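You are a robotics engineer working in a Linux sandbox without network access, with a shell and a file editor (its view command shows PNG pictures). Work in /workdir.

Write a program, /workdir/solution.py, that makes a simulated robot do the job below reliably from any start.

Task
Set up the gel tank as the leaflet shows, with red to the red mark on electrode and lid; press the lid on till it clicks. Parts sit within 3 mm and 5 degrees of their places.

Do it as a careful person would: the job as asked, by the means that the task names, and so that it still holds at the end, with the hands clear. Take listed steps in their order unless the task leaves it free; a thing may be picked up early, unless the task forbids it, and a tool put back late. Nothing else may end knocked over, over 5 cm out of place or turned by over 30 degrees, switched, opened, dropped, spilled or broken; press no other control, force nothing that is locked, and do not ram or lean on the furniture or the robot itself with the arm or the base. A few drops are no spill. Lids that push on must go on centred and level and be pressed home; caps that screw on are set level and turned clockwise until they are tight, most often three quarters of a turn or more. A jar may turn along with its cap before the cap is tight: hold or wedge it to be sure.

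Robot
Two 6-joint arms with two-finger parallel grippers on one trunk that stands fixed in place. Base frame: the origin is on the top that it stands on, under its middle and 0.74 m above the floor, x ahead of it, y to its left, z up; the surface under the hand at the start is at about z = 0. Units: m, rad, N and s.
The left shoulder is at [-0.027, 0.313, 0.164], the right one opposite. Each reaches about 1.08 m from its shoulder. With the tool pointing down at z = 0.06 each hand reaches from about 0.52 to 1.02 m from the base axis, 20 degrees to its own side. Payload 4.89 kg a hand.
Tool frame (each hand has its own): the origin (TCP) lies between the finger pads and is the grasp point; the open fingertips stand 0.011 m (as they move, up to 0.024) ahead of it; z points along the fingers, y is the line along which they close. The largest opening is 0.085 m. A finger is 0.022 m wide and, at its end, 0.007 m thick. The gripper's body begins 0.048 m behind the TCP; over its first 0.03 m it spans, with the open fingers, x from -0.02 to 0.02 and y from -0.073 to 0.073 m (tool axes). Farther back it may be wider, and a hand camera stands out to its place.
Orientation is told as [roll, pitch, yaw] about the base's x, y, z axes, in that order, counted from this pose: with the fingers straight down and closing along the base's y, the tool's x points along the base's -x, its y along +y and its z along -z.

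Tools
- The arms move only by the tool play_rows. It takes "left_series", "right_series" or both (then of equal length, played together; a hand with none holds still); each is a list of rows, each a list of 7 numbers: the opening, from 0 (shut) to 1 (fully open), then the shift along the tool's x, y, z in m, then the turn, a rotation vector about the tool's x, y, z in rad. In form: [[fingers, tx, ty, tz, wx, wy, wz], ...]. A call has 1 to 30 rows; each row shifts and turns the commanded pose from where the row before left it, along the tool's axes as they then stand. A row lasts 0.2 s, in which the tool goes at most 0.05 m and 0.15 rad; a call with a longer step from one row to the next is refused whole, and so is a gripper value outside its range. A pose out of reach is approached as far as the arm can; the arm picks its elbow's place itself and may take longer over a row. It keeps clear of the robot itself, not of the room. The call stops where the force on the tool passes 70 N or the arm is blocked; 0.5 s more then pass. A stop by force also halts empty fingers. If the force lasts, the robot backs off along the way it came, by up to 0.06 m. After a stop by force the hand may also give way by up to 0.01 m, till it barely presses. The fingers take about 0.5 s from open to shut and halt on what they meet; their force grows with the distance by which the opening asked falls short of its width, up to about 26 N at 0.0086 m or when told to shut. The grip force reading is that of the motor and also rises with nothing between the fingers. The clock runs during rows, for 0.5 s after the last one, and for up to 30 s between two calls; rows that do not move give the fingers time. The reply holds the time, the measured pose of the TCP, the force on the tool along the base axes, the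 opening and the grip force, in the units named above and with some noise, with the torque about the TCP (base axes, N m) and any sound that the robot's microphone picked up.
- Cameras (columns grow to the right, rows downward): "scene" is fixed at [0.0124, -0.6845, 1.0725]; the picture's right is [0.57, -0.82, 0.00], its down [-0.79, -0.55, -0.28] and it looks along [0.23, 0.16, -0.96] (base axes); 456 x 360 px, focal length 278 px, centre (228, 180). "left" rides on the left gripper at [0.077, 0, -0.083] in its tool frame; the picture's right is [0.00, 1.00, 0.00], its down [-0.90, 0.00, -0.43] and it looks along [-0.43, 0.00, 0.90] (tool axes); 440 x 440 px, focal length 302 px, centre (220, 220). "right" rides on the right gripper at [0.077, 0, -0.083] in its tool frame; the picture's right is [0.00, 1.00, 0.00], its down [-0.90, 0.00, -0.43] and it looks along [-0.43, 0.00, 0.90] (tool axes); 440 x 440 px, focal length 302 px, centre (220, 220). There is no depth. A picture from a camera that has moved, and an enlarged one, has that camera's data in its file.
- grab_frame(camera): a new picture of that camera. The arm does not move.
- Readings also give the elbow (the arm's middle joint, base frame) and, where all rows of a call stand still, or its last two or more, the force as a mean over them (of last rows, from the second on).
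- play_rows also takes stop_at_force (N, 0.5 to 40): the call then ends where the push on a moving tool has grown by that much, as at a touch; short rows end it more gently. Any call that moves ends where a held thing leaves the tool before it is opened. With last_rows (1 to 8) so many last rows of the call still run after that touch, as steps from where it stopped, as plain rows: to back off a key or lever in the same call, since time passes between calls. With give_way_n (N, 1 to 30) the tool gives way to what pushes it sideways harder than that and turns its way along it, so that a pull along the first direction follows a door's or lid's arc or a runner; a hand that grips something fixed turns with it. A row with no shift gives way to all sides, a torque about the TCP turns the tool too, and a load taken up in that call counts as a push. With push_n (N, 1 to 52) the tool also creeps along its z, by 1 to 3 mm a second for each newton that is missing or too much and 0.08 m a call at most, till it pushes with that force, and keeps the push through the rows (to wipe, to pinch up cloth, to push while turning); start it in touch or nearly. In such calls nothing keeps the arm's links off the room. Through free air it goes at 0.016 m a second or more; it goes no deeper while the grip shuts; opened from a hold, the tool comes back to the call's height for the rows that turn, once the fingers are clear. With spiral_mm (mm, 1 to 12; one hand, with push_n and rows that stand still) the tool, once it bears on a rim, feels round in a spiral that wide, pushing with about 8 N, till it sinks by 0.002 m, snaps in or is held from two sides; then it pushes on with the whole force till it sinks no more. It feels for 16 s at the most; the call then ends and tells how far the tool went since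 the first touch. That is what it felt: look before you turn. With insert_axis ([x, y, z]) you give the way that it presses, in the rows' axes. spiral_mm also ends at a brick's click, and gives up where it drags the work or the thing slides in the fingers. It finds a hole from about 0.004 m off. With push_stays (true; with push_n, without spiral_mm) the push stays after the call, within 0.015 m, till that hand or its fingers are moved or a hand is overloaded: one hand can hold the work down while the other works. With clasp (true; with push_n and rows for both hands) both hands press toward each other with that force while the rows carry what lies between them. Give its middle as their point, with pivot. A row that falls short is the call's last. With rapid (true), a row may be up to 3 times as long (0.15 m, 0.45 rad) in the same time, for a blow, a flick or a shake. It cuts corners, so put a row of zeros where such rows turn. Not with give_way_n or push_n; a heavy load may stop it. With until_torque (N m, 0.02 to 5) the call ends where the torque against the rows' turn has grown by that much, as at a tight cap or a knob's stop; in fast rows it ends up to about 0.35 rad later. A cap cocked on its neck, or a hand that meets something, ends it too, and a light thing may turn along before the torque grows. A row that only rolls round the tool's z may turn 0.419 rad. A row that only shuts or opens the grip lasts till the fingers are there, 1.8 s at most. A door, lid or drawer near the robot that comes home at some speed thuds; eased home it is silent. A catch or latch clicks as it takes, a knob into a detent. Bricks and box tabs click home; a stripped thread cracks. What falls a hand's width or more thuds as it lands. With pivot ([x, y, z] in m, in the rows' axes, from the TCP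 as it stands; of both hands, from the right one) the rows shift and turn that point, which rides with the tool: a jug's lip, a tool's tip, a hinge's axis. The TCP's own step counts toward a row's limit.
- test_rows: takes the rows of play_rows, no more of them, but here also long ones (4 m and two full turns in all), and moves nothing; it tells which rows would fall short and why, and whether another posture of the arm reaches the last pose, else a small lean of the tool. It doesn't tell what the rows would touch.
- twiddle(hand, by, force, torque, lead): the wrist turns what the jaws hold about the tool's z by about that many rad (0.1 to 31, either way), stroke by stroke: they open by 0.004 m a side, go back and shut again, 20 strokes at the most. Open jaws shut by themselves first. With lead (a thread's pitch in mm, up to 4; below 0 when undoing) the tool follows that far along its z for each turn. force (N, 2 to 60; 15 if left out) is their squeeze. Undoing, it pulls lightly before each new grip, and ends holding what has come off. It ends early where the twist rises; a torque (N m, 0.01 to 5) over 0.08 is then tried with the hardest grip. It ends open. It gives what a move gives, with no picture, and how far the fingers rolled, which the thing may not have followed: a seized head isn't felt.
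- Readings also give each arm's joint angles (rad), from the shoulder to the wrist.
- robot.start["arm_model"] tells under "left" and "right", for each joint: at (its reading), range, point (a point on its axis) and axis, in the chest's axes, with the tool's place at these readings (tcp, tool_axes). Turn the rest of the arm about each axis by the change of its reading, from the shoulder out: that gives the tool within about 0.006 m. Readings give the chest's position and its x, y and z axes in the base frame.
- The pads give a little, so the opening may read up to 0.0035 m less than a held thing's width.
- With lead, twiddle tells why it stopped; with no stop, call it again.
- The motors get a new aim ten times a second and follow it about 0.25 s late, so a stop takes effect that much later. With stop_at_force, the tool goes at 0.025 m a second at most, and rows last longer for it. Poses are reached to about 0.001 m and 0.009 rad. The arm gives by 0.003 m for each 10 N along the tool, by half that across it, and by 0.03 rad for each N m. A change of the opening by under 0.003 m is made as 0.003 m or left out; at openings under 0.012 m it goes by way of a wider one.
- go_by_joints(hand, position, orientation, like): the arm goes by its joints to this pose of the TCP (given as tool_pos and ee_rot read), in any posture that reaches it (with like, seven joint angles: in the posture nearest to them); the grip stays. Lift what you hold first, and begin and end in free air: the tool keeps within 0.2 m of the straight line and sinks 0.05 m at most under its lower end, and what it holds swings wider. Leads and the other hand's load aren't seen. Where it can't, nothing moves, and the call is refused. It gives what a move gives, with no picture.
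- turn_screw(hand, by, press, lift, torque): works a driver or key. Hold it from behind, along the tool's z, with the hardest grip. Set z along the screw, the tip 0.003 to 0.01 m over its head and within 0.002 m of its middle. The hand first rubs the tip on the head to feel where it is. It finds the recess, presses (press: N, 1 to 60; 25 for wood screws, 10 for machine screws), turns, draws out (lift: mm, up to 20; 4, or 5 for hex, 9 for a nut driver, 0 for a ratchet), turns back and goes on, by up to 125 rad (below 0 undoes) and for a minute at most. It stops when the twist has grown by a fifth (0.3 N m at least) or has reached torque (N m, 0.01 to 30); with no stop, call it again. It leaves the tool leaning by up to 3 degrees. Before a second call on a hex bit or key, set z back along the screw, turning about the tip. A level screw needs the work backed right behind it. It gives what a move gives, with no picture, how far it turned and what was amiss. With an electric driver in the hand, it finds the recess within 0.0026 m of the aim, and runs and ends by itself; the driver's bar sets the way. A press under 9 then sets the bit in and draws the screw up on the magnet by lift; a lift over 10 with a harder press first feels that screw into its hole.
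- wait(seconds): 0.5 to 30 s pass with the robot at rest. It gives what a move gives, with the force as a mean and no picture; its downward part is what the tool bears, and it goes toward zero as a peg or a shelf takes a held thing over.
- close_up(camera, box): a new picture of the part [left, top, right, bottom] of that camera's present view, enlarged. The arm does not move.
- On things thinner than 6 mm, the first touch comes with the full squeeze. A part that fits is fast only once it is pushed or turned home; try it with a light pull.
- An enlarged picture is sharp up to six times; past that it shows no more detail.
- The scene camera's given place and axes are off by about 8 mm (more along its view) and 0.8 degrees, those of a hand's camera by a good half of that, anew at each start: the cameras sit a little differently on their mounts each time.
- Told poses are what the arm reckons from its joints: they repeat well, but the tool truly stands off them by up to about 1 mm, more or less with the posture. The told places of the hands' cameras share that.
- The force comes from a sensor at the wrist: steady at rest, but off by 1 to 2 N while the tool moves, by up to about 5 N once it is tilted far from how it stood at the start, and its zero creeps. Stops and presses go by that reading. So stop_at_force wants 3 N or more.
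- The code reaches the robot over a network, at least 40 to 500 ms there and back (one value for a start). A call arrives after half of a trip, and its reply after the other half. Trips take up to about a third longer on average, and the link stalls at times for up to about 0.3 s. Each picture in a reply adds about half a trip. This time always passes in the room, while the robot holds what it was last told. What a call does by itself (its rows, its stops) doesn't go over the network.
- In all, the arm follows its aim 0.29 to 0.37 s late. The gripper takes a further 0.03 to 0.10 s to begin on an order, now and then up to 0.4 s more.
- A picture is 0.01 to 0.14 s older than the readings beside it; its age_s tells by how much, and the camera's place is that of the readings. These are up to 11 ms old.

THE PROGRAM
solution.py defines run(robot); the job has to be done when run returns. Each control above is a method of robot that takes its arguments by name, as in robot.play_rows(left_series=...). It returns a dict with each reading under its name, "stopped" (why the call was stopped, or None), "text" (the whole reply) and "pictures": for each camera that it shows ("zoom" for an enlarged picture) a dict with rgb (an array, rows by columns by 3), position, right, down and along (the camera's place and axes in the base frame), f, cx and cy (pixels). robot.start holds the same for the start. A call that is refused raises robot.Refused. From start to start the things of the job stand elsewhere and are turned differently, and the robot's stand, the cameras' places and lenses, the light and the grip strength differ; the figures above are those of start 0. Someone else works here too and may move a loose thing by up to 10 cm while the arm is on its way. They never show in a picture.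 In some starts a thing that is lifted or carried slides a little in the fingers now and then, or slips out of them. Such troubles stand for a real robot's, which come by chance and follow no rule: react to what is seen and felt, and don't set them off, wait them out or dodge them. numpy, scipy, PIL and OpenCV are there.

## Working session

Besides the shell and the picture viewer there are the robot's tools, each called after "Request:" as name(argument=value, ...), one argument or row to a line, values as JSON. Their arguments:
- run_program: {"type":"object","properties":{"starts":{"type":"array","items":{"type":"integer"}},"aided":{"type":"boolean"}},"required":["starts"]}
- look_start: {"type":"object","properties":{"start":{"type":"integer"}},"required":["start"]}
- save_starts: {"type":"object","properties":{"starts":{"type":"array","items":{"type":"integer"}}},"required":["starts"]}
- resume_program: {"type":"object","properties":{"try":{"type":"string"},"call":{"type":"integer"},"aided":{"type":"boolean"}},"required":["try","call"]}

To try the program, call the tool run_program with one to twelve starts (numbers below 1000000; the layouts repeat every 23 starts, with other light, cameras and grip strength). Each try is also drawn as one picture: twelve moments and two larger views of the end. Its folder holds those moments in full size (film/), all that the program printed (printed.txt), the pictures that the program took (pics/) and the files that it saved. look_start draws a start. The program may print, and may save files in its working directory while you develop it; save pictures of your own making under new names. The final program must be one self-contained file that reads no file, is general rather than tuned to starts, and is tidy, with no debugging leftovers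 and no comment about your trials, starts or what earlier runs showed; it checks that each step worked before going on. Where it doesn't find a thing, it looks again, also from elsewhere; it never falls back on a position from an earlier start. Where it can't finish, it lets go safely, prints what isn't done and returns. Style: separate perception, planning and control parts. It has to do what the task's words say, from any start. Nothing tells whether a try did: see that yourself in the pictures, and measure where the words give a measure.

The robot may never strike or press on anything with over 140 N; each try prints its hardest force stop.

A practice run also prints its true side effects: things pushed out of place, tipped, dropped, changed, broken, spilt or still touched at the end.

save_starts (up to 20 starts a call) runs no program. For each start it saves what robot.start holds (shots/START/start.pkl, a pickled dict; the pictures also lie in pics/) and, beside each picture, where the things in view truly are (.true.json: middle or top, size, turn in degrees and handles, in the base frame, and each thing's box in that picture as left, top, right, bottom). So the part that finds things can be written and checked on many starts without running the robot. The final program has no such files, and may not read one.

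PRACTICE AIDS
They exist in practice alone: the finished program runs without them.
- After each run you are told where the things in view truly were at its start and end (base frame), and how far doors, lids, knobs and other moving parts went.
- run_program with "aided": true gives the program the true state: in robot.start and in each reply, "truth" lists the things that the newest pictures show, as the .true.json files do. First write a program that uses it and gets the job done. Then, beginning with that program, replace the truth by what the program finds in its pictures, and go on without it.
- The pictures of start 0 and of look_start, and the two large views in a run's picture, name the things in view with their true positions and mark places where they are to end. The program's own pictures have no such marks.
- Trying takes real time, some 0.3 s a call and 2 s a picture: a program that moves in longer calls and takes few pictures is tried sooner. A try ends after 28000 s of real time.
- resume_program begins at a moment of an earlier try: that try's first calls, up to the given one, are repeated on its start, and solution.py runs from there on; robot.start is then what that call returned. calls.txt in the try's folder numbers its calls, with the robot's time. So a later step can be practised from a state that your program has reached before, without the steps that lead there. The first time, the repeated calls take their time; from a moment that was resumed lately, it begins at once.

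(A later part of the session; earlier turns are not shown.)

Request:
run_program(
  starts=[139,162,137,151,108,116,114,144,138,153],
  aided=true,
)

```text
start 139: the program ran to its end; ended at 521 s after 280 calls; force stops 0; side effects: none; picture: runs/021_start139/film.png
truly, at the start (base frame, m): gel tank middle [0.63, 0.283, 0.024], turned 133.0 degrees; gel carrier middle [0.503, 0.197, 0.018], turned 163.0 degrees; black electrode plate middle [0.238, 0.153, 0.038], turned 45.0 degrees; red electrode plate middle [0.268, 0.183, 0.038], turned 45.0 degrees; casting gate middle [0.298, 0.213, 0.025], turned 45.0 degrees; casting gate middle [0.327, 0.243, 0.025], turned 45.0 degrees; green well comb middle [0.786, 0.546, 0.028], turned 45.0 degrees; yellow well comb middle [0.727, 0.486, 0.028], turned 45.0 degrees; purple well comb middle [0.757, 0.516, 0.028], turned 45.0 degrees; safety lid middle [0.652, 0.699, 0.032], turned 1.0 degrees; gel tank leaflet middle [0.359, 0.51, 0.133], turned 41.0 degrees
truly, at the end (base frame, m): gel tank middle [0.631, 0.283, 0.024], turned 132.0 degrees; gel carrier middle [0.631, 0.283, 0.044], turned 132.0 degrees; black electrode plate middle [0.697, 0.211, 0.048], turned 132.0 degrees; red electrode plate middle [0.565, 0.356, 0.048], turned 133.0 degrees; casting gate middle [0.592, 0.325, 0.047], turned 132.0 degrees; casting gate middle [0.669, 0.241, 0.047], turned 132.0 degrees; green well comb middle [0.649, 0.262, 0.054], turned -48.0 degrees; yellow well comb middle [0.631, 0.283, 0.054], turned -48.0 degrees; purple well comb middle [0.613, 0.304, 0.054], turned -48.0 degrees; safety lid middle [0.631, 0.283, 0.072], turned 132.0 degrees; gel tank leaflet middle [0.361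, 0.51, 0.133], turned 39.0 degrees
Looking again: the black electrode slipped out of the fingers.
Looking again: the carrier slipped out of the fingers.
Looking again: the carrier is not where it was.
Looking again: the first gate slipped out of the fingers.
The gel tank is set up and its lid has clicked.

start 162: the program ran to its end; ended at 170 s after 55 calls; force stops 0; side effects: none; picture: runs/021_start162/film.png
truly, at the start (base frame, m): gel tank middle [0.63, 0.283, 0.024], turned 133.0 degrees; gel carrier middle [0.503, 0.197, 0.018], turned 163.0 degrees; black electrode plate middle [0.238, 0.153, 0.038], turned 45.0 degrees; red electrode plate middle [0.268, 0.183, 0.038], turned 45.0 degrees; casting gate middle [0.298, 0.213, 0.025], turned 45.0 degrees; casting gate middle [0.327, 0.243, 0.025], turned 45.0 degrees; green well comb middle [0.786, 0.546, 0.028], turned 45.0 degrees; yellow well comb middle [0.727, 0.486, 0.028], turned 45.0 degrees; purple well comb middle [0.757, 0.516, 0.028], turned 45.0 degrees; safety lid middle [0.652, 0.699, 0.032], turned 1.0 degrees; gel tank leaflet middle [0.359, 0.51, 0.133], turned 41.0 degrees
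truly, at the end (base frame, m): gel tank middle [0.63, 0.283, 0.024], turned 133.0 degrees; gel carrier middle [0.503, 0.197, 0.018], turned 163.0 degrees; black electrode plate middle [0.238, 0.153, 0.038], turned 45.0 degrees; red electrode plate middle [0.268, 0.183, 0.038], turned 45.0 degrees; casting gate middle [0.298, 0.213, 0.025], turned 45.0 degrees; casting gate middle [0.327, 0.243, 0.025], turned 45.0 degrees; green well comb middle [0.786, 0.546, 0.028], turned 45.0 degrees; purple well comb middle [0.757, 0.516, 0.028], turned 45.0 degrees; safety lid middle [0.652, 0.699, 0.032], turned 1.0 degrees; gel tank leaflet middle [0.359, 0.51, 0.133], turned 41.0 degrees
Stopped: not all things of the job were found.
Not done: red electrode, black electrode, carrier, first gate, second gate, purple comb, yellow comb, green comb, lid.

start 137: the program ran to its end; ended at 626 s after 371 calls; force stops 0; side effects: none; picture: runs/021_start137/film.png
truly, at the start (base frame, m): gel tank middle [0.552, 0.327, 0.024], turned 88.0 degrees; gel carrier middle [0.406, 0.13, 0.018], turned 47.0 degrees; black electrode plate middle [0.238, 0.153, 0.038], turned 45.0 degrees; red electrode plate middle [0.268, 0.183, 0.038], turned 45.0 degrees; casting gate middle [0.298, 0.213, 0.025], turned 45.0 degrees; casting gate middle [0.327, 0.243, 0.025], turned 45.0 degrees; green well comb middle [0.786, 0.546, 0.028], turned 45.0 degrees; yellow well comb middle [0.727, 0.486, 0.028], turned 45.0 degrees; purple well comb middle [0.757, 0.516, 0.028], turned 45.0 degrees; safety lid middle [0.721, 0.685, 0.032], turned -129.0 degrees; gel tank leaflet middle [0.388, 0.534, 0.133], turned 46.0 degrees
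truly, at the end (base frame, m): gel tank middle [0.552, 0.327, 0.024], turned 88.0 degrees; gel carrier middle [0.551, 0.326, 0.044], turned 88.0 degrees; black electrode plate middle [0.548, 0.229, 0.048], turned 87.0 degrees; red electrode plate middle [0.555, 0.425, 0.048], turned 88.0 degrees; casting gate middle [0.549, 0.27, 0.047], turned 88.0 degrees; casting gate middle [0.554, 0.384, 0.047], turned 88.0 degrees; green well comb middle [0.55, 0.298, 0.054], turned 88.0 degrees; yellow well comb middle [0.551, 0.327, 0.054], turned 88.0 degrees; purple well comb middle [0.552, 0.354, 0.054], turned 88.0 degrees; safety lid middle [0.552, 0.327, 0.072], turned 88.0 degrees; gel tank leaflet middle [0.388, 0.534, 0.133], turned 46.0 degrees
Looking again: the second gate slipped out of the fingers.
Looking again: the second gate slipped out of the fingers.
Looking again: the second gate slipped out of the fingers.
Looking again: the yellow comb does not go into its seat.
The gel tank is set up and its lid has clicked.

start 151: the program ran to its end; ended at 422 s after 217 calls; force stops 0; side effects: none; picture: runs/021_start151/film.png
truly, at the start (base frame, m): gel tank middle [0.252, -0.55, 0.024], turned 100.0 degrees; gel carrier middle [0.118, -0.254, 0.018], turned -179.0 degrees; black electrode plate middle [0.34, -0.177, 0.038], turned -90.0 degrees; red electrode plate middle [0.34, -0.219, 0.038], turned -90.0 degrees; casting gate middle [0.34, -0.261, 0.025], turned -90.0 degrees; casting gate middle [0.34, -0.303, 0.025], turned -90.0 degrees; green well comb middle [0.23, -0.842, 0.028], turned -90.0 degrees; yellow well comb middle [0.23, -0.758, 0.028], turned -90.0 degrees; purple well comb middle [0.23, -0.8, 0.028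], turned -90.0 degrees; safety lid middle [0.375, -0.795, 0.032], turned 90.0 degrees; scrap dish middle [0.29, 0.1, 0.013], turned -90.0 degrees; crusted electrode middle [0.42, 0.2, 0.023], turned -90.0 degrees; clamp nut middle [0.27, 0.312, 0.12], turned -90.0 degrees; gel tank leaflet middle [0.581, -0.598, 0.133], turned -95.0 degrees
truly, at the end (base frame, m): gel tank middle [0.251, -0.55, 0.024], turned 99.0 degrees; gel carrier middle [0.251, -0.551, 0.044], turned 99.0 degrees; black electrode plate middle [0.267, -0.647, 0.048], turned 99.0 degrees; red electrode plate middle [0.236, -0.453, 0.048], turned -81.0 degrees; casting gate middle [0.26, -0.607, 0.047], turned -80.0 degrees; casting gate middle [0.243, -0.494, 0.047], turned -81.0 degrees; green well comb middle [0.256, -0.579, 0.054], turned -81.0 degrees; yellow well comb middle [0.251, -0.55, 0.054], turned -81.0 degrees; purple well comb middle [0.247, -0.523, 0.054], turned -80.0 degrees; safety lid middle [0.251, -0.55, 0.072], turned 99.0 degrees; gel tank leaflet middle [0.581, -0.598, 0.133], turned -95.0 degrees; clamp nut middle [0.27, 0.312, 0.12], turned -90.0 degrees
The gel tank is set up and its lid has clicked.

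start 108: the program ran to its end; ended at 445 s after 235 calls; force stops 0; side effects: none; picture: runs/021_start108/film.png
truly, at the start (base frame, m): gel tank middle [0.522, 0.19, 0.024], turned 72.0 degrees; gel carrier middle [0.399, 0.325, 0.018], turned -78.0 degrees; black electrode plate middle [0.238, 0.153, 0.038], turned 45.0 degrees; red electrode plate middle [0.268, 0.183, 0.038], turned 45.0 degrees; casting gate middle [0.298, 0.213, 0.025], turned 45.0 degrees; casting gate middle [0.327, 0.243, 0.025], turned 45.0 degrees; green well comb middle [0.786, 0.546, 0.028], turned 45.0 degrees; yellow well comb middle [0.727, 0.486, 0.028], turned 45.0 degrees; purple well comb middle [0.757, 0.516, 0.028], turned 45.0 degrees; safety lid middle [0.551, 0.549, 0.032], turned 43.0 degrees; gel tank leaflet middle [0.312, 0.589, 0.133], turned 37.0 degrees
truly, at the end (base frame, m): gel tank middle [0.522, 0.19, 0.024], turned 72.0 degrees; gel carrier middle [0.522, 0.19, 0.044], turned -108.0 degrees; black electrode plate middle [0.492, 0.097, 0.048], turned 72.0 degrees; red electrode plate middle [0.552, 0.284, 0.048], turned 72.0 degrees; casting gate middle [0.54, 0.245, 0.047], turned 72.0 degrees; casting gate middle [0.504, 0.137, 0.047], turned 72.0 degrees; green well comb middle [0.514, 0.163, 0.054], turned 72.0 degrees; yellow well comb middle [0.523, 0.19, 0.054], turned 73.0 degrees; purple well comb middle [0.531, 0.216, 0.054], turned 72.0 degrees; safety lid middle [0.522, 0.19, 0.072], turned 72.0 degrees
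Looking again: the second gate slipped out of the fingers.
The gel tank is set up and its lid has clicked.

start 116: the program ran to its end; ended at 427 s after 232 calls; force stops 0; side effects: none; picture: runs/021_start116/film.png
truly, at the start (base frame, m): gel tank middle [0.63, 0.283, 0.024], turned 133.0 degrees; gel carrier middle [0.503, 0.197, 0.018], turned 163.0 degrees; black electrode plate middle [0.238, 0.153, 0.038], turned 45.0 degrees; red electrode plate middle [0.268, 0.183, 0.038], turned 45.0 degrees; casting gate middle [0.298, 0.213, 0.025], turned 45.0 degrees; casting gate middle [0.327, 0.243, 0.025], turned 45.0 degrees; green well comb middle [0.786, 0.546, 0.028], turned 45.0 degrees; yellow well comb middle [0.727, 0.486, 0.028], turned 45.0 degrees; purple well comb middle [0.757, 0.516, 0.028], turned 45.0 degrees; safety lid middle [0.652, 0.699, 0.032], turned 1.0 degrees; gel tank leaflet middle [0.359, 0.51, 0.133], turned 41.0 degrees
truly, at the end (base frame, m): gel tank middle [0.63, 0.283, 0.024], turned 132.0 degrees; gel carrier middle [0.631, 0.283, 0.044], turned 132.0 degrees; black electrode plate middle [0.696, 0.211, 0.048], turned 132.0 degrees; red electrode plate middle [0.564, 0.355, 0.048], turned 132.0 degrees; casting gate middle [0.668, 0.241, 0.047], turned 132.0 degrees; casting gate middle [0.593, 0.325, 0.047], turned 132.0 degrees; green well comb middle [0.65, 0.263, 0.054], turned -48.0 degrees; yellow well comb middle [0.631, 0.283, 0.054], turned -48.0 degrees; purple well comb middle [0.612, 0.304, 0.054], turned -48.0 degrees; safety lid middle [0.63, 0.283, 0.072], turned 132.0 degrees; gel tank leaflet middle [0.363, 0.517, 0.133], turned 40.0 degrees
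Looking again: the lid slipped out of the fingers.
The gel tank is set up and its lid has clicked.

start 114: the program ran to its end; ended at 457 s after 215 calls; force stops 0; side effects: none; picture: runs/021_start114/film.png
truly, at the start (base frame, m): gel tank middle [0.552, 0.327, 0.024], turned 88.0 degrees; gel carrier middle [0.406, 0.13, 0.018], turned 47.0 degrees; black electrode plate middle [0.238, 0.153, 0.038], turned 45.0 degrees; red electrode plate middle [0.268, 0.183, 0.038], turned 45.0 degrees; casting gate middle [0.298, 0.213, 0.025], turned 45.0 degrees; casting gate middle [0.327, 0.243, 0.025], turned 45.0 degrees; green well comb middle [0.786, 0.546, 0.028], turned 45.0 degrees; yellow well comb middle [0.727, 0.486, 0.028], turned 45.0 degrees; purple well comb middle [0.757, 0.516, 0.028], turned 45.0 degrees; safety lid middle [0.721, 0.685, 0.032], turned -129.0 degrees; gel tank leaflet middle [0.388, 0.534, 0.133], turned 46.0 degrees
truly, at the end (base frame, m): gel tank middle [0.552, 0.327, 0.024], turned 89.0 degrees; gel carrier middle [0.552, 0.327, 0.044], turned 89.0 degrees; black electrode plate middle [0.549, 0.23, 0.048], turned 89.0 degrees; red electrode plate middle [0.554, 0.426, 0.048], turned 89.0 degrees; casting gate middle [0.553, 0.385, 0.047], turned 89.0 degrees; casting gate middle [0.55, 0.27, 0.047], turned 89.0 degrees; green well comb middle [0.552, 0.299, 0.054], turned 89.0 degrees; yellow well comb middle [0.553, 0.327, 0.054], turned 89.0 degrees; purple well comb middle [0.553, 0.354, 0.054], turned 89.0 degrees; safety lid middle [0.552, 0.327, 0.072], turned 89.0 degrees; gel tank leaflet middle [0.388, 0.534, 0.133], turned 46.0 degrees
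The gel tank is set up and its lid has clicked.

start 144: the program ran to its end; ended at 400 s after 218 calls; force stops 0; side effects: none; picture: runs/021_start144/film.png
truly, at the start (base frame, m): gel tank middle [0.279, -0.504, 0.024], turned 18.0 degrees; gel carrier middle [0.215, -0.283, 0.018], turned -161.0 degrees; black electrode plate middle [0.34, -0.177, 0.038], turned -90.0 degrees; red electrode plate middle [0.34, -0.219, 0.038], turned -90.0 degrees; casting gate middle [0.34, -0.261, 0.025], turned -90.0 degrees; casting gate middle [0.34, -0.303, 0.025], turned -90.0 degrees; green well comb middle [0.23, -0.842, 0.028], turned -90.0 degrees; yellow well comb middle [0.23, -0.758, 0.028], turned -90.0 degrees; purple well comb middle [0.23, -0.8, 0.028], turned -90.0 degrees; safety lid middle [0.392, -0.869, 0.032], turned 136.0 degrees; scrap dish middle [0.29, 0.1, 0.013], turned -90.0 degrees; crusted electrode middle [0.42, 0.2, 0.023], turned -90.0 degrees
truly, at the end (base frame, m): gel tank middle [0.279, -0.504, 0.024], turned 18.0 degrees; gel carrier middle [0.279, -0.504, 0.044], turned -162.0 degrees; black electrode plate middle [0.186, -0.535, 0.048], turned 18.0 degrees; red electrode plate middle [0.373, -0.474, 0.048], turned -161.0 degrees; casting gate middle [0.333, -0.486, 0.047], turned -162.0 degrees; casting gate middle [0.226, -0.523, 0.047], turned -162.0 degrees; green well comb middle [0.253, -0.512, 0.054], turned -162.0 degrees; yellow well comb middle [0.279, -0.503, 0.054], turned -161.0 degrees; purple well comb middle [0.306, -0.495, 0.054], turned 19.0 degrees; safety lid middle [0.279, -0.504, 0.072], turned 18.0 degrees; gel tank leaflet middle [0.56, -0.436, 0.133], turned -84.0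 degrees
The gel tank is set up and its lid has clicked.

start 138: the program ran to its end; ended at 408 s after 226 calls; force stops 0; side effects: none; picture: runs/021_start138/film.png
truly, at the start (base frame, m): gel tank middle [0.154, -0.638, 0.024], turned 169.0 degrees; gel carrier middle [0.22, -0.376, 0.018], turned 5.0 degrees; black electrode plate middle [0.29, -0.177, 0.038], turned -90.0 degrees; red electrode plate middle [0.29, -0.219, 0.038], turned -90.0 degrees; casting gate middle [0.29, -0.261, 0.025], turned -90.0 degrees; casting gate middle [0.29, -0.303, 0.025], turned -90.0 degrees; green well comb middle [0.18, -0.842, 0.028], turned -90.0 degrees; safety lid middle [0.402, -0.85, 0.032], turned 16.0 degrees; gel tank leaflet middle [0.53, -0.491, 0.133], turned -88.0 degrees
truly, at the end (base frame, m): gel tank middle [0.154, -0.638, 0.024], turned 169.0 degrees; gel carrier middle [0.154, -0.637, 0.044], turned -11.0 degrees; black electrode plate middle [0.25, -0.656, 0.048], turned 169.0 degrees; red electrode plate middle [0.058, -0.619, 0.048], turned -11.0 degrees; casting gate middle [0.21, -0.648, 0.047], turned 169.0 degrees; casting gate middle [0.098, -0.628, 0.047], turned 170.0 degrees; green well comb middle [0.182, -0.642, 0.054], turned -11.0 degrees; yellow well comb middle [0.154, -0.637, 0.054], turned -11.0 degrees; purple well comb middle [0.126, -0.632, 0.054], turned -10.0 degrees; safety lid middle [0.154, -0.638, 0.072], turned 169.0 degrees; gel tank leaflet middle [0.53, -0.491, 0.133], turned -88.0 degrees; clamp bar middle [0.22, 0.4, 0.105], turned -90.0 degrees; electrode cover middle [0.22, 0.4, 0.1], turned -90.0 degrees
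The gel tank is set up and its lid has clicked.

start 153: the program ran to its end; ended at 382 s after 219 calls; force stops 0; side effects: none; picture: runs/021_start153/film.png
truly, at the start (base frame, m): gel tank middle [0.299, -0.539, 0.024], turned -125.0 degrees; gel carrier middle [0.183, -0.259, 0.018], turned -76.0 degrees; black electrode plate middle [0.34, -0.177, 0.038], turned -90.0 degrees; red electrode plate middle [0.34, -0.219, 0.038], turned -90.0 degrees; casting gate middle [0.34, -0.261, 0.025], turned -90.0 degrees; casting gate middle [0.34, -0.303, 0.025], turned -90.0 degrees; green well comb middle [0.23, -0.842, 0.028], turned -90.0 degrees; yellow well comb middle [0.23, -0.758, 0.028], turned -90.0 degrees; purple well comb middle [0.23, -0.8, 0.028], turned -90.0 degrees; safety lid middle [0.492, -0.87, 0.032], turned -114.0 degrees; scrap dish middle [0.29, 0.1, 0.013], turned -90.0 degrees; clamp nut middle [0.27, 0.312, 0.12], turned -90.0 degrees
truly, at the end (base frame, m): gel tank middle [0.298, -0.538, 0.024], turned -125.0 degrees; gel carrier middle [0.297, -0.539, 0.044], turned -125.0 degrees; black electrode plate middle [0.355, -0.459, 0.048], turned -125.0 degrees; red electrode plate middle [0.241, -0.618, 0.048], turned -125.0 degrees; casting gate middle [0.33, -0.491, 0.047], turned -125.0 degrees; casting gate middle [0.265, -0.585, 0.047], turned -125.0 degrees; green well comb middle [0.314, -0.516, 0.054], turned -125.0 degrees; yellow well comb middle [0.297, -0.539, 0.054], turned -125.0 degrees; purple well comb middle [0.281, -0.562, 0.054], turned -125.0 degrees; safety lid middle [0.298, -0.538, 0.072], turned -125.0 degrees; gel tank leaflet middle [0.539, -0.506, 0.133], turned -86.0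 degrees; clamp bar middle [0.27, 0.4, 0.105], turned -90.0 degrees; electrode cover middle [0.27, 0.4, 0.1], turned -90.0 degrees
The gel tank is set up and its lid has clicked.
```

```bash
cd /workdir && ls runs | tail -30 && cat runs/021_start162/printed.txt | head -100 && wc -l src/*
```

```text
018_start113
018_start114
018_start115
018_start116
018_start117
018_start118
018_start119
018_start120
018_start126
018_start128
018_start134
019_start1
020_start135
020_start137
020_start139
020_start140
020_start143
020_start147
020_start149
020_start151
021_start108
021_start114
021_start116
021_start137
021_start138
021_start139
021_start144
021_start151
021_start153
021_start162
Stopped: not all things of the job were found.
Not done: red electrode, black electrode, carrier, first gate, second gate, purple comb, yellow comb, green comb, lid.
    13 src/00_head.py
    77 src/10_geometry.py
   287 src/20_parts.py
   370 src/30_perception.py
   246 src/35_scene.py
   174 src/40_arm.py
   445 src/45_planner.py
   100 src/50_hand.py
   445 src/60_job.py
  2157 total
```

```bash
cd /workdir && cat runs/021_start162/trace.txt | cut -c1-260 | head -150
```

```text
   1.2 > survey #3
  10.4  pic 0 roam
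  14.2  pic 1 roam
  20.5  pic 2 roam
  20.5  accept leaflet 0.96/112 at [417.6 438.7   0. ] 
  20.5  > check_from_above leaflet #9
  26.8   pic 3 roam
  29.3   pic 4 roam
  29.3   accept leaflet 0.67/219 at [418.1 437.4   0.1] err [-3.8  0.6 -0.4] yaw 40.6/41.0 tilt 0.0/0
  29.3  accept tank 0.92/682 at [627.3 281.1   0. ] err [-2.7 -1.9  0. ] yaw 132.7/133.0 tilt 0.0/0
  29.3  > calibrate tank #13
  33.5   pic 5 look
  37.4   pic 6 look
  39.4   pic 7 look
  45.8   pic 8 look
  48.3   pic 9 look
  48.3   = True mount [ 1.  -1.5 -0.4] [-2.6  5.2 -6.6] err [ 0.4 -0.8 -0.2] yaw 132.9/133.0 tilt 0.0/0
  48.3  accept leaflet 0.64/254 moved 2.4mm 0.6deg err [-2.3 -0.7  0. ] yaw 41.2/41.0 tilt 0.0/0
  48.3  accept plate rack 0.80/380 at [283.5 196.    0.1] 
  48.3  > check_closely plate rack #23
  54.7   pic 10 look
  54.7   fill plate rack True [-0.1  1.   0. ] [('red e', 0.91, 'err [ 0.5 -0.8 -0.4] y'), ('first', 0.89, 'err [ 0.2 -1.1  0.1] y'), ('secon', 0.9, 'err [ 1.  -1.4  0.1] y'), ('black', 0.86, 'err [ 0.8 -0.4 -0.4] y')]
  54.7   = True
  54.7  accept comb rack 0.84/168 at [756.2 516.7   0.1] 
  54.7  > check_closely comb rack #25
  62.1   pic 11 look
  62.1   fill comb rack True [ 0.8 -1.3 -0. ] [('purpl', 0.79, 'err [-0.  -0.6  0.1] y'), ('yello', 0.88, 'err [ 0.6 -0.5  0.1] y'), ('green', 0.91, 'err [ 0.4 -0.6  0. ] y')]
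  62.1   = True
  68.2  pic 12 roam
  75.0  pic 13 roam
  83.3  pic 14 roam
  89.9  pic 15 roam
 100.5  pic 16 roam
 121.7  pic 17 roam
 137.8  pic 18 roam
 144.8  pic 19 roam
 150.5  pic 20 roam
 157.0  pic 21 roam
 162.4  pic 22 roam
 162.4  !! Stuck not all things of the job were found
 162.4 > withdraw #53
 162.4  > put_back #53
 169.4  pic 23 look
 169.4 END [('tank', [0.0, 0.0, 24.0], 0.0, 0), ('carrier', [24.0, 152.0, 18.0], 30.0, 0), ('black electrode', [172.0, 375.0, 38.0], -88.0, 0), ('red electrode', [174.0, 333.0, 38.0], -88.0, 0), ('gate', [175.0, 291.0, 25.0], -88.0, 0), ('gate', [177.0, 249.0,
 169.4 cpu 37 calls 55 pics 24
```

```bash
cd /workdir && cat src/60_job.py
```

```text
class Setback(Exception):
    """A step did not go as planned; it can be tried again."""


class Stuck(Exception):
    """The job cannot go on."""


@dataclass
class Hold:
    """A part between the fingers."""
    thing: str
    pinch: Pinch
    part: np.ndarray        # the part in the tool's frame
    origin: np.ndarray      # where it was taken from

    @property
    def load(self):
        spheres = load_beads(SHAPES[self.thing])
        return np.c_[carry(self.part, spheres[:, :3]), spheres[:, 3]]


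def disc(middle, radius):
    """Points on and round a spot on the bench."""
    return (middle[0], middle[1], 0.02) + np.array([(0, 0, 0)] + [(x, y, 0) for x, y in circle(0, radius)])


class Job:
    """Looks over the bench and puts the parts into the tank with the nearer hand."""

    ATTEMPTS = 14
    TOUCH = 8.0             # N, for setting a part down
    PRESS = 55.0            # N, the most that the lid is pressed with
    NUDGE = 1.2 * MM        # by which a part that has caught is shifted

    def __init__(self, robot):
        camera = camera_frame(robot.start["pictures"]["scene"])
        self.focus = camera[:3, 3] - camera[:3, 2] * camera[2, 3] / camera[2, 2]
        names = ("left", "right") if self.focus[1] > 0 else ("right", "left")
        self.hand, self.idle = (Hand(robot, name) for name in names)
        self.scene, self.hold, self.clicked = Scene(), None, False
        self.places, self.homes, self.attempts = self.scene.places, {}, Counter()
        self.planner = Planner(self.hand, self.idle, self.places)

    # -- moving and looking --

    @property
    def load(self):
        return self.hold and self.hold.load

    def guard(self, stopped):
        """Passes on why a call stopped, unless the held part has been lost."""
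        if "left the tool" in (stopped or ""):
            self.hand.wait()
        if self.hold and self.hand.gap < 0.0012:
            thing, spot = self.hold.thing, self.hand.pose[:3, 3]
            far = np.linalg.norm((spot - self.hold.origin[:3, 3])[:2]) > 0.05
            self.places[thing] = flat_frame(*spot[:2]) if far else self.hold.origin
            self.hold = None
            raise Setback(f"the {thing} slipped out of the fingers")
        return stopped

    def travel(self, goal):
        """Brings the hand to a tool frame through free air; False if it can't."""
        for _ in range(2):
            path = self.planner.path(goal, self.load)
            if path is None:
                return False
            stopped = self.guard(self.hand.follow(path))
            if not stopped:
                return True
            if "blocked" in stopped or "force" in stopped:
                break
        return False

    def picture(self, points=None, past_load=False):
        """A picture from where the hand is; with past_load, what it holds is masked out."""
        hand, hold = self.hand, self.hold
        masked = hold and past_load and not SHAPES[hold.thing].clear
        load = [carry(hold.part, SHAPES[hold.thing].hull)] if masked else []
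        links = hand.arm.body(hand.posture, hand.gap)
        centres, radii = join(links["foot"], links["shoulder"], links["upper"], self.planner.idle_body())
        return Picture(hand.shoot(points), self.scene.eye, hand.pose, hand.gap, (centres[0], radii), load)

    def look(self, points, distance, taken=(), heading=None, pitch=0.35):
        """A list with a picture of the points, from another side than those taken."""
        if not self.hold:
            self.hand.opening = FULL_OPENING
        heading = yaw_of(self.hand.pose[:3, :3] @ DOWN) if heading is None else heading
        axes, spots = rot(2, heading) @ rot(1, pitch) @ DOWN, [picture.camera[:3, 3] for picture in taken]
        for tool in self.planner.viewpoints(points, distance, axes, spots, self.load):
            if self.travel(tool):
                return [self.picture(points, past_load=True)]
        return []

    def look_round(self, points, distance, count):
        pictures = []
        for _ in range(count):
            pictures += self.look(points, distance, pictures)
        return pictures

    def outline(self, thing, margin=0.0):
        """Corners of a box round a thing at its known place."""
        return carry(self.places[thing], corners(SHAPES[thing].bounds + [[0], [margin]]))

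    def roam(self, middle, reach, count):
        """Pictures from high up, each from where most of the bench that is still unseen shows."""
        ticks = np.arange(-0.75, 0.76, 0.05)
        cells = middle + np.array(list(itertools.product(ticks, ticks, [0.02])))
        weights = np.exp(-(np.linalg.norm(cells - middle, axis=1) / reach) ** 4)
        cells, weights, taken = cells[weights > 0.02], weights[weights > 0.02], []
        for _ in range(count):
            if any(self.travel(tool) for tool in self.planner.lookouts(cells, weights, taken)):
                picture = self.picture()
                weights = weights * (1 - 0.85 * self.planner.overview(self.hand.pose, cells)[0])
                taken.append(picture.camera[:3, 3])
                yield picture

    # -- getting to know the bench --

    def get_ready(self):
        """Lifts both hands over all that stands on the bench, and draws the idle arm in."""
        for hand in (self.hand, self.idle):
            hand.opening = FULL_OPENING
            hand.follow([raised(hand.aim, max(UNSEEN_HEIGHT + 0.09 - hand.aim[2, 3], 0))])
        arm, posture = self.idle.arm, self.idle.posture
        self.idle.follow(arm.tools(np.linspace(posture, arm.drawn_up(posture), 12)[1:]))

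    def survey(self):
        """Finds all things of the job."""
        scene, pictures, lookouts = self.scene, [], self.roam(self.focus, 0.5, 14)

        def look_out():
            picture = next(lookouts, None)
            if picture is None:
                raise Stuck("not all things of the job were found")
            scene.eye.whites.append(bench_white(picture.rgb))
            pictures.append(picture)

        def seek(thing, radius, check):
            while not (scene.find(thing, pictures, self.focus, radius, leeway=0.08) and check(thing, pictures)):
                self.places.pop(thing, None)
                look_out()

        for _ in range(3):
            look_out()
        seek("leaflet", 0.45, self.check_from_above)
        seek("tank", 0.65, self.calibrate)
        scene.confirm("leaflet", pictures, flat(0.004, 0.02))
        for thing in ("plate rack", "comb rack", "lid", "carrier"):
            seek(thing, 0.7, self.check_closely)

    def check_from_above(self, thing, pictures):
        """Makes sure of a large thing with more pictures from high up."""
        middle = self.places.pop(thing)[:3, 3]
        pictures.extend(self.roam(middle, 0.22, 2))
        return self.scene.find(thing, pictures, middle, 0.35)

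    def calibrate(self, thing, pictures):
        """Looks at the tank from all sides, near and far, to learn how the camera sits."""
        points, views = self.outline(thing, 0.01), []
        outward = self.places[thing][:3, 3] - self.hand.arm.shoulder
        for turn, pitch, distance in ((-1.9, 0.3, 0.33), (-1.7, 0.0, 0.2), (0.0, 0.2, 0.25),
                                      (1.7, 0.0, 0.2), (1.9, 0.3, 0.33)):
            views += self.look(points, distance, (), np.arctan2(outward[1], outward[0]) + turn, pitch)
        pictures.extend(views)
        return len(views) > 2 and self.scene.calibrate(views)

    def check_closely(self, thing, pictures):
        """Makes sure of a thing from near by; of a rack, also of what stands in it."""
        views = []
        for _ in range(3):
            views += self.look(self.outline(thing, 0.04), 0.3, views)
            if views and (self.scene.fill_rack(thing, views) if thing in RACKS
                          else self.scene.find(thing, views, self.places[thing][:3, 3], 0.15)):
                return True
        pictures.extend(views)
        return False

    def check_tank(self):
        """Pictures of the tank from two sides; if it has been moved, it is first found again."""
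        pictures = self.look_round(self.outline("tank"), 0.26, 2)
        if self.clicked or self.scene.confirm("tank", pictures, flat(0.003, 0.015)):
            return pictures
        if self.hold:
            self.put_back()
            self.search_for("tank")
            raise Setback("the tank was not where it had been")
        self.search_for("tank")
        return self.look_round(self.outline("tank"), 0.26, 2)

    def search_for(self, thing):
        """Looks about a thing's last known place, and then farther off, till it is found."""
        scene, middle = self.scene, self.places[thing][:3, 3] * (1, 1, 0)

        def found(radius):
            if SHAPES[thing].probes and scene.find(thing, pictures, middle, radius):
                return self.check_closely(thing, [])
            return (thing != "tank" and scene.hunt(thing, pictures, middle, radius)
                    and scene.settle(thing, self.look_round(self.outline(thing, 0.01), 0.22, 3)))

        pictures = self.look(disc(middle, 0.12), 0.34)
        for radius, distance in ((0.12, 0.34), (0.12, 0.3), (0.2, 0.44), (0.2, 0.44)):
            pictures += self.look(disc(middle, radius), distance, pictures)
            if pictures and found(radius + 0.1):
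                return
        for picture in self.roam(middle, 0.4, 6):
            pictures.append(picture)
            if found(0.5):
                return
        raise Stuck(f"the {thing} was not found again")

    # -- handling a part --

    def plan(self, thing, aside):
        """How to bring a part to its seat if it is due, or else to a place from which it can be."""
        pose = self.places[thing]
        move = not aside and thing in self.scene.due() and self.planner.move_to_seat(thing, pose)
        if move:
            return move, True
        bare = self.scene.bare(list(self.roam(pose[:3, 3] * (1, 1, 0), 0.3, 2)), pose[:3, 3])
        move = self.planner.move_to_stopover(thing, pose, self.homes.get(thing, pose), bare)
        if not move:
            self.planner.barred.clear()
            raise Setback(f"the {thing} can't be reached")
        return move, False

    def take(self, thing, move):
        """Checks a part's place from close by, grips it and lifts it."""
        hand, planned = self.hand, self.places[thing]
        hand.opening = move.pinch.opening
        if not self.travel(backed_off(planned @ move.grasp)):
            self.planner.barred.append(planned @ move.grasp)
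            raise Setback(f"the way to the {thing} is not free")
        if not self.scene.confirm(thing, [self.picture(self.outline(thing, 0.005))], flat(0.002, 0.03)):
            self.planner.barred.append(planned @ move.grasp)
            raise Setback(f"the {thing} is not where it was")
        tool = self.places[thing] @ move.grasp
        hand.line(backed_off(tool))
        stopped = hand.line(tool, 0.005, stop_at_force=7) or hand.true_up()
        if stopped and apart(hand.pose, tool)[0] > 0.003:
            self.planner.barred.append(tool)
            self.step_back()
            raise Setback(f"the hand did not get down to the {thing}")
        hand.set_opening(move.pinch.width + 0.004)
        floor = floor_under(thing, self.places[thing], self.places)
        if gap_to_bench(placed(finger_beads(move.pinch.width), tool))[0] < floor + 0.0035:
            self.feel_for_floor()
        hand.set_opening(0.0)
        if abs(hand.gap - move.pinch.width) > 0.002:
            self.let_go(move.pinch)
            raise Setback(f"the fingers missed the {thing}")
        self.hold = Hold(thing, move.pinch, inverse(move.grasp), self.places.pop(thing))
        self.homes.setdefault(thing, self.hold.origin)
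        if self.guard(hand.line(raised(hand.aim, LIFT), 0.012)):
            self.planner.barred.append(tool)
            raise Setback(f"the {thing} did not come free")

    def feel_for_floor(self):
        """Sets the fingertips just over what a flat part lies on, so that they get all of its edge."""
        hand = self.hand
        hand.line(raised(hand.aim, -0.006), 0.001, stop_at_force=4)
        hand.line(raised(hand.pose, 0.0008))

    def step_back(self):
        """Draws the hand back along its fingers."""
        goal = backed_off(self.hand.aim)
        for _ in range(2):
            if not self.hand.line(goal, 0.012):
                break

    def let_go(self, pinch):
        hand = self.hand
        hand.line(hand.pose)
        hand.set_opening(pinch.opening)
        self.hold = None
        self.step_back()

    def hover(self, goal):
        """Carries the held part to over a goal, and measures how it now sits in the fingers."""
        hand, hold = self.hand, self.hold
        if not self.travel(raised(goal @ inverse(hold.part), self.planner.headroom(hold.thing, goal))):
            self.planner.barred.append(goal @ inverse(hold.part))
            raise Setback(f"the {hold.thing} can't be brought over its place")
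        guess = hand.pose @ hold.part
        pictures = [self.picture()]
        if SHAPES[hold.thing].small:
            pictures.append(self.picture(carry(guess, SHAPES[hold.thing].hull)))
        sighting = self.scene.in_hand(hold.thing, hold.pinch, guess, pictures)
        self.guard(hand.wait())
        if sighting.support < 0.45:
            raise Setback(f"the {hold.thing} does not sit in the fingers as it should")
        hold.part = inverse(pictures[0].tool) @ sighting.pose
        return pictures[0]

    def lower(self, goal):
        """Lowers the held part onto a goal till it touches; gives how far over it that is."""
        hand, hold = self.hand, self.hold
        tool = goal @ inverse(hold.part)
        self.guard(hand.line(raised(tool, hand.aim[2, 3] - tool[2, 3])) or hand.true_up())
        self.guard(hand.line(raised(tool, -0.010), 0.0025, stop_at_force=self.TOUCH))
        return hand.pose[2, 3] - tool[2, 3]

    def over_tank(self, seat):
        """Hovers over a seat, given in the tank's frame, and measures the tank; gives the seat."""
        for leeway in (0.0, 0.2, 0.3):
            picture = self.hover(self.places["tank"] @ seat)
            sighting = self.scene.tank_below(self.hold.thing, picture.tool @ self.hold.part, picture)
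            if self.scene.accept("tank", sighting, leeway):
                return self.places["tank"] @ seat
            self.check_tank()
        raise Setback("the tank does not show under the hand")

    def nudges(self, height):
        """Level shifts for a part that has caught: high up it does so with an edge, low down with a face."""
        closing = unit(self.hand.aim[:3, 1] * (1, 1, 0))
        ways = np.cross(closing, (0, 0, -1)), closing
        return [sign * self.NUDGE * way for way in (ways if height > 0.012 else ways[::-1]) for sign in (1, -1)]

    def insert(self, move):
        """Sets the held part into its seat; where it catches, tries round the spot at which it went deepest."""
        hand, hold = self.hand, self.hold
        seat = inverse(self.places["tank"]) @ move.goal
        shifts, least, count = [np.zeros(3)], np.inf, 0
        while shifts:
            shift, count = shifts.pop(0), count + 1
            if count == 4:
                self.check_tank()
            goal = self.over_tank(seat)
            above, hand.sounds = hand.aim, ""
            height = self.lower(frame(shift) @ goal)
            if hold.thing == "lid":
                home = self.clicked = self.press() if -0.005 < height < 0.008 else "snap" in hand.sounds
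            else:
                home = -0.008 < height < max(0.005, move.drop + 0.002)
            if home:
                self.places[hold.thing] = goal
                self.let_go(hold.pinch)
                return
            self.guard(hand.line(raised(hand.aim, above[2, 3] - hand.aim[2, 3]), 0.012))
            if height < least - 0.005:
                shifts, least = [shift] + [shift + nudge for nudge in self.nudges(height)], height
        raise Setback(f"the {hold.thing} does not go into its seat")

    def press(self):
        """Presses down on the lid, a little harder each time; True once it has clicked."""
        hand = self.hand
        for _ in range(30):
            if "snap" in hand.sounds or hand.force[2] > self.PRESS or hand.line(raised(hand.aim, -0.0015)):
                break
        return "snap" in hand.sounds

    def set_down(self, goal):
        """Puts the held part down outside the tank."""
        hold = self.hold
        self.hover(goal)
        if self.lower(goal) < -0.008:
            self.guard(self.hand.line(raised(self.hand.aim, LIFT), 0.012))
            raise Setback(f"nothing bears the {hold.thing} there")
        self.places[hold.thing] = goal
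        self.let_go(hold.pinch)

    def put_back(self):
        """Brings a part that is still held back to where it came from."""
        hold = self.hold
        if hold:
            try:
                self.travel(raised(hold.origin @ inverse(hold.part), LIFT))
                self.guard(self.hand.line(raised(self.hand.aim, -self.hand.aim[2, 3]), 0.004, stop_at_force=self.TOUCH))
            except Setback:
                return
            self.places[hold.thing] = self.hand.pose @ hold.part
            self.let_go(hold.pinch)

    def shift(self, thing, aside=False):
        """Moves a part once, and sees where it then is."""
        scene = self.scene
        self.attempts[thing] += 1
        if self.attempts[thing] > self.ATTEMPTS:
            raise Stuck(f"the {thing} could not be put in")
        try:
            move, direct = self.plan(thing, aside)
            self.take(thing, move)
            if direct:
                self.insert(move)
            else:
                self.set_down(move.goal)
            if not (self.clicked or scene.confirm(thing, [self.picture(self.outline(thing, 0.01))],
                                                  (0.0008, 0.0008, 0.003, 0.02, 0.02, 0.02))):
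                raise Setback(f"the {thing} is not where it was put")
        except Setback as setback:
            print(f"Looking again: {setback}.")
            self.put_back()
            self.search_for(thing)
        if self.clicked if thing == "lid" else scene.sits(thing):
            scene.seated.append(thing)

    def advance(self, thing):
        """Brings a part on its way; first clears what blocks it, undoing steps from the last on."""
        while other := self.planner.blocker(thing):
            if other in self.scene.seated:
                self.shift(self.scene.seated.pop(), aside=True)
            else:
                self.shift(other)
        self.shift(thing)

    def inspect(self, things):
        """Looks the tank over from two sides; parts that do not sit right count as loose again."""
        scene, pictures = self.scene, self.check_tank()
        for thing in things:
            if not (scene.confirm(thing, pictures, loose(0.0015, 0.02)) and scene.sits(thing)):
                self.search_for(thing)
                if not scene.sits(thing):
                    scene.seated.remove(thing)
        return all(thing in scene.seated for thing in things)

    def do(self):
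        """Goes through the leaflet's steps; the lid goes on once all else is seen to sit."""
        scene = self.scene
        self.get_ready()
        self.survey()
        while scene.due() != ["lid"] or not self.inspect(list(scene.seated)):
            self.advance(scene.due()[0])
        while scene.due():
            self.shift("lid")
        self.inspect(["lid"])

    def withdraw(self):
        """Puts down what is still held, and takes the hand clear of the work."""
        self.put_back()
        if "tank" in self.places:
            self.look(self.outline("tank"), 0.3)


def run(robot):
    job = Job(robot)
    try:
        job.do()
    except (Stuck, Setback, robot.Refused) as reason:
        print(f"Stopped: {reason}.")
    job.withdraw()
    left = [thing for thing in SEATS if thing not in job.scene.seated]
    print(f"Not done: {', '.join(left)}." if left else "The gel tank is set up and its lid has clicked.")
```

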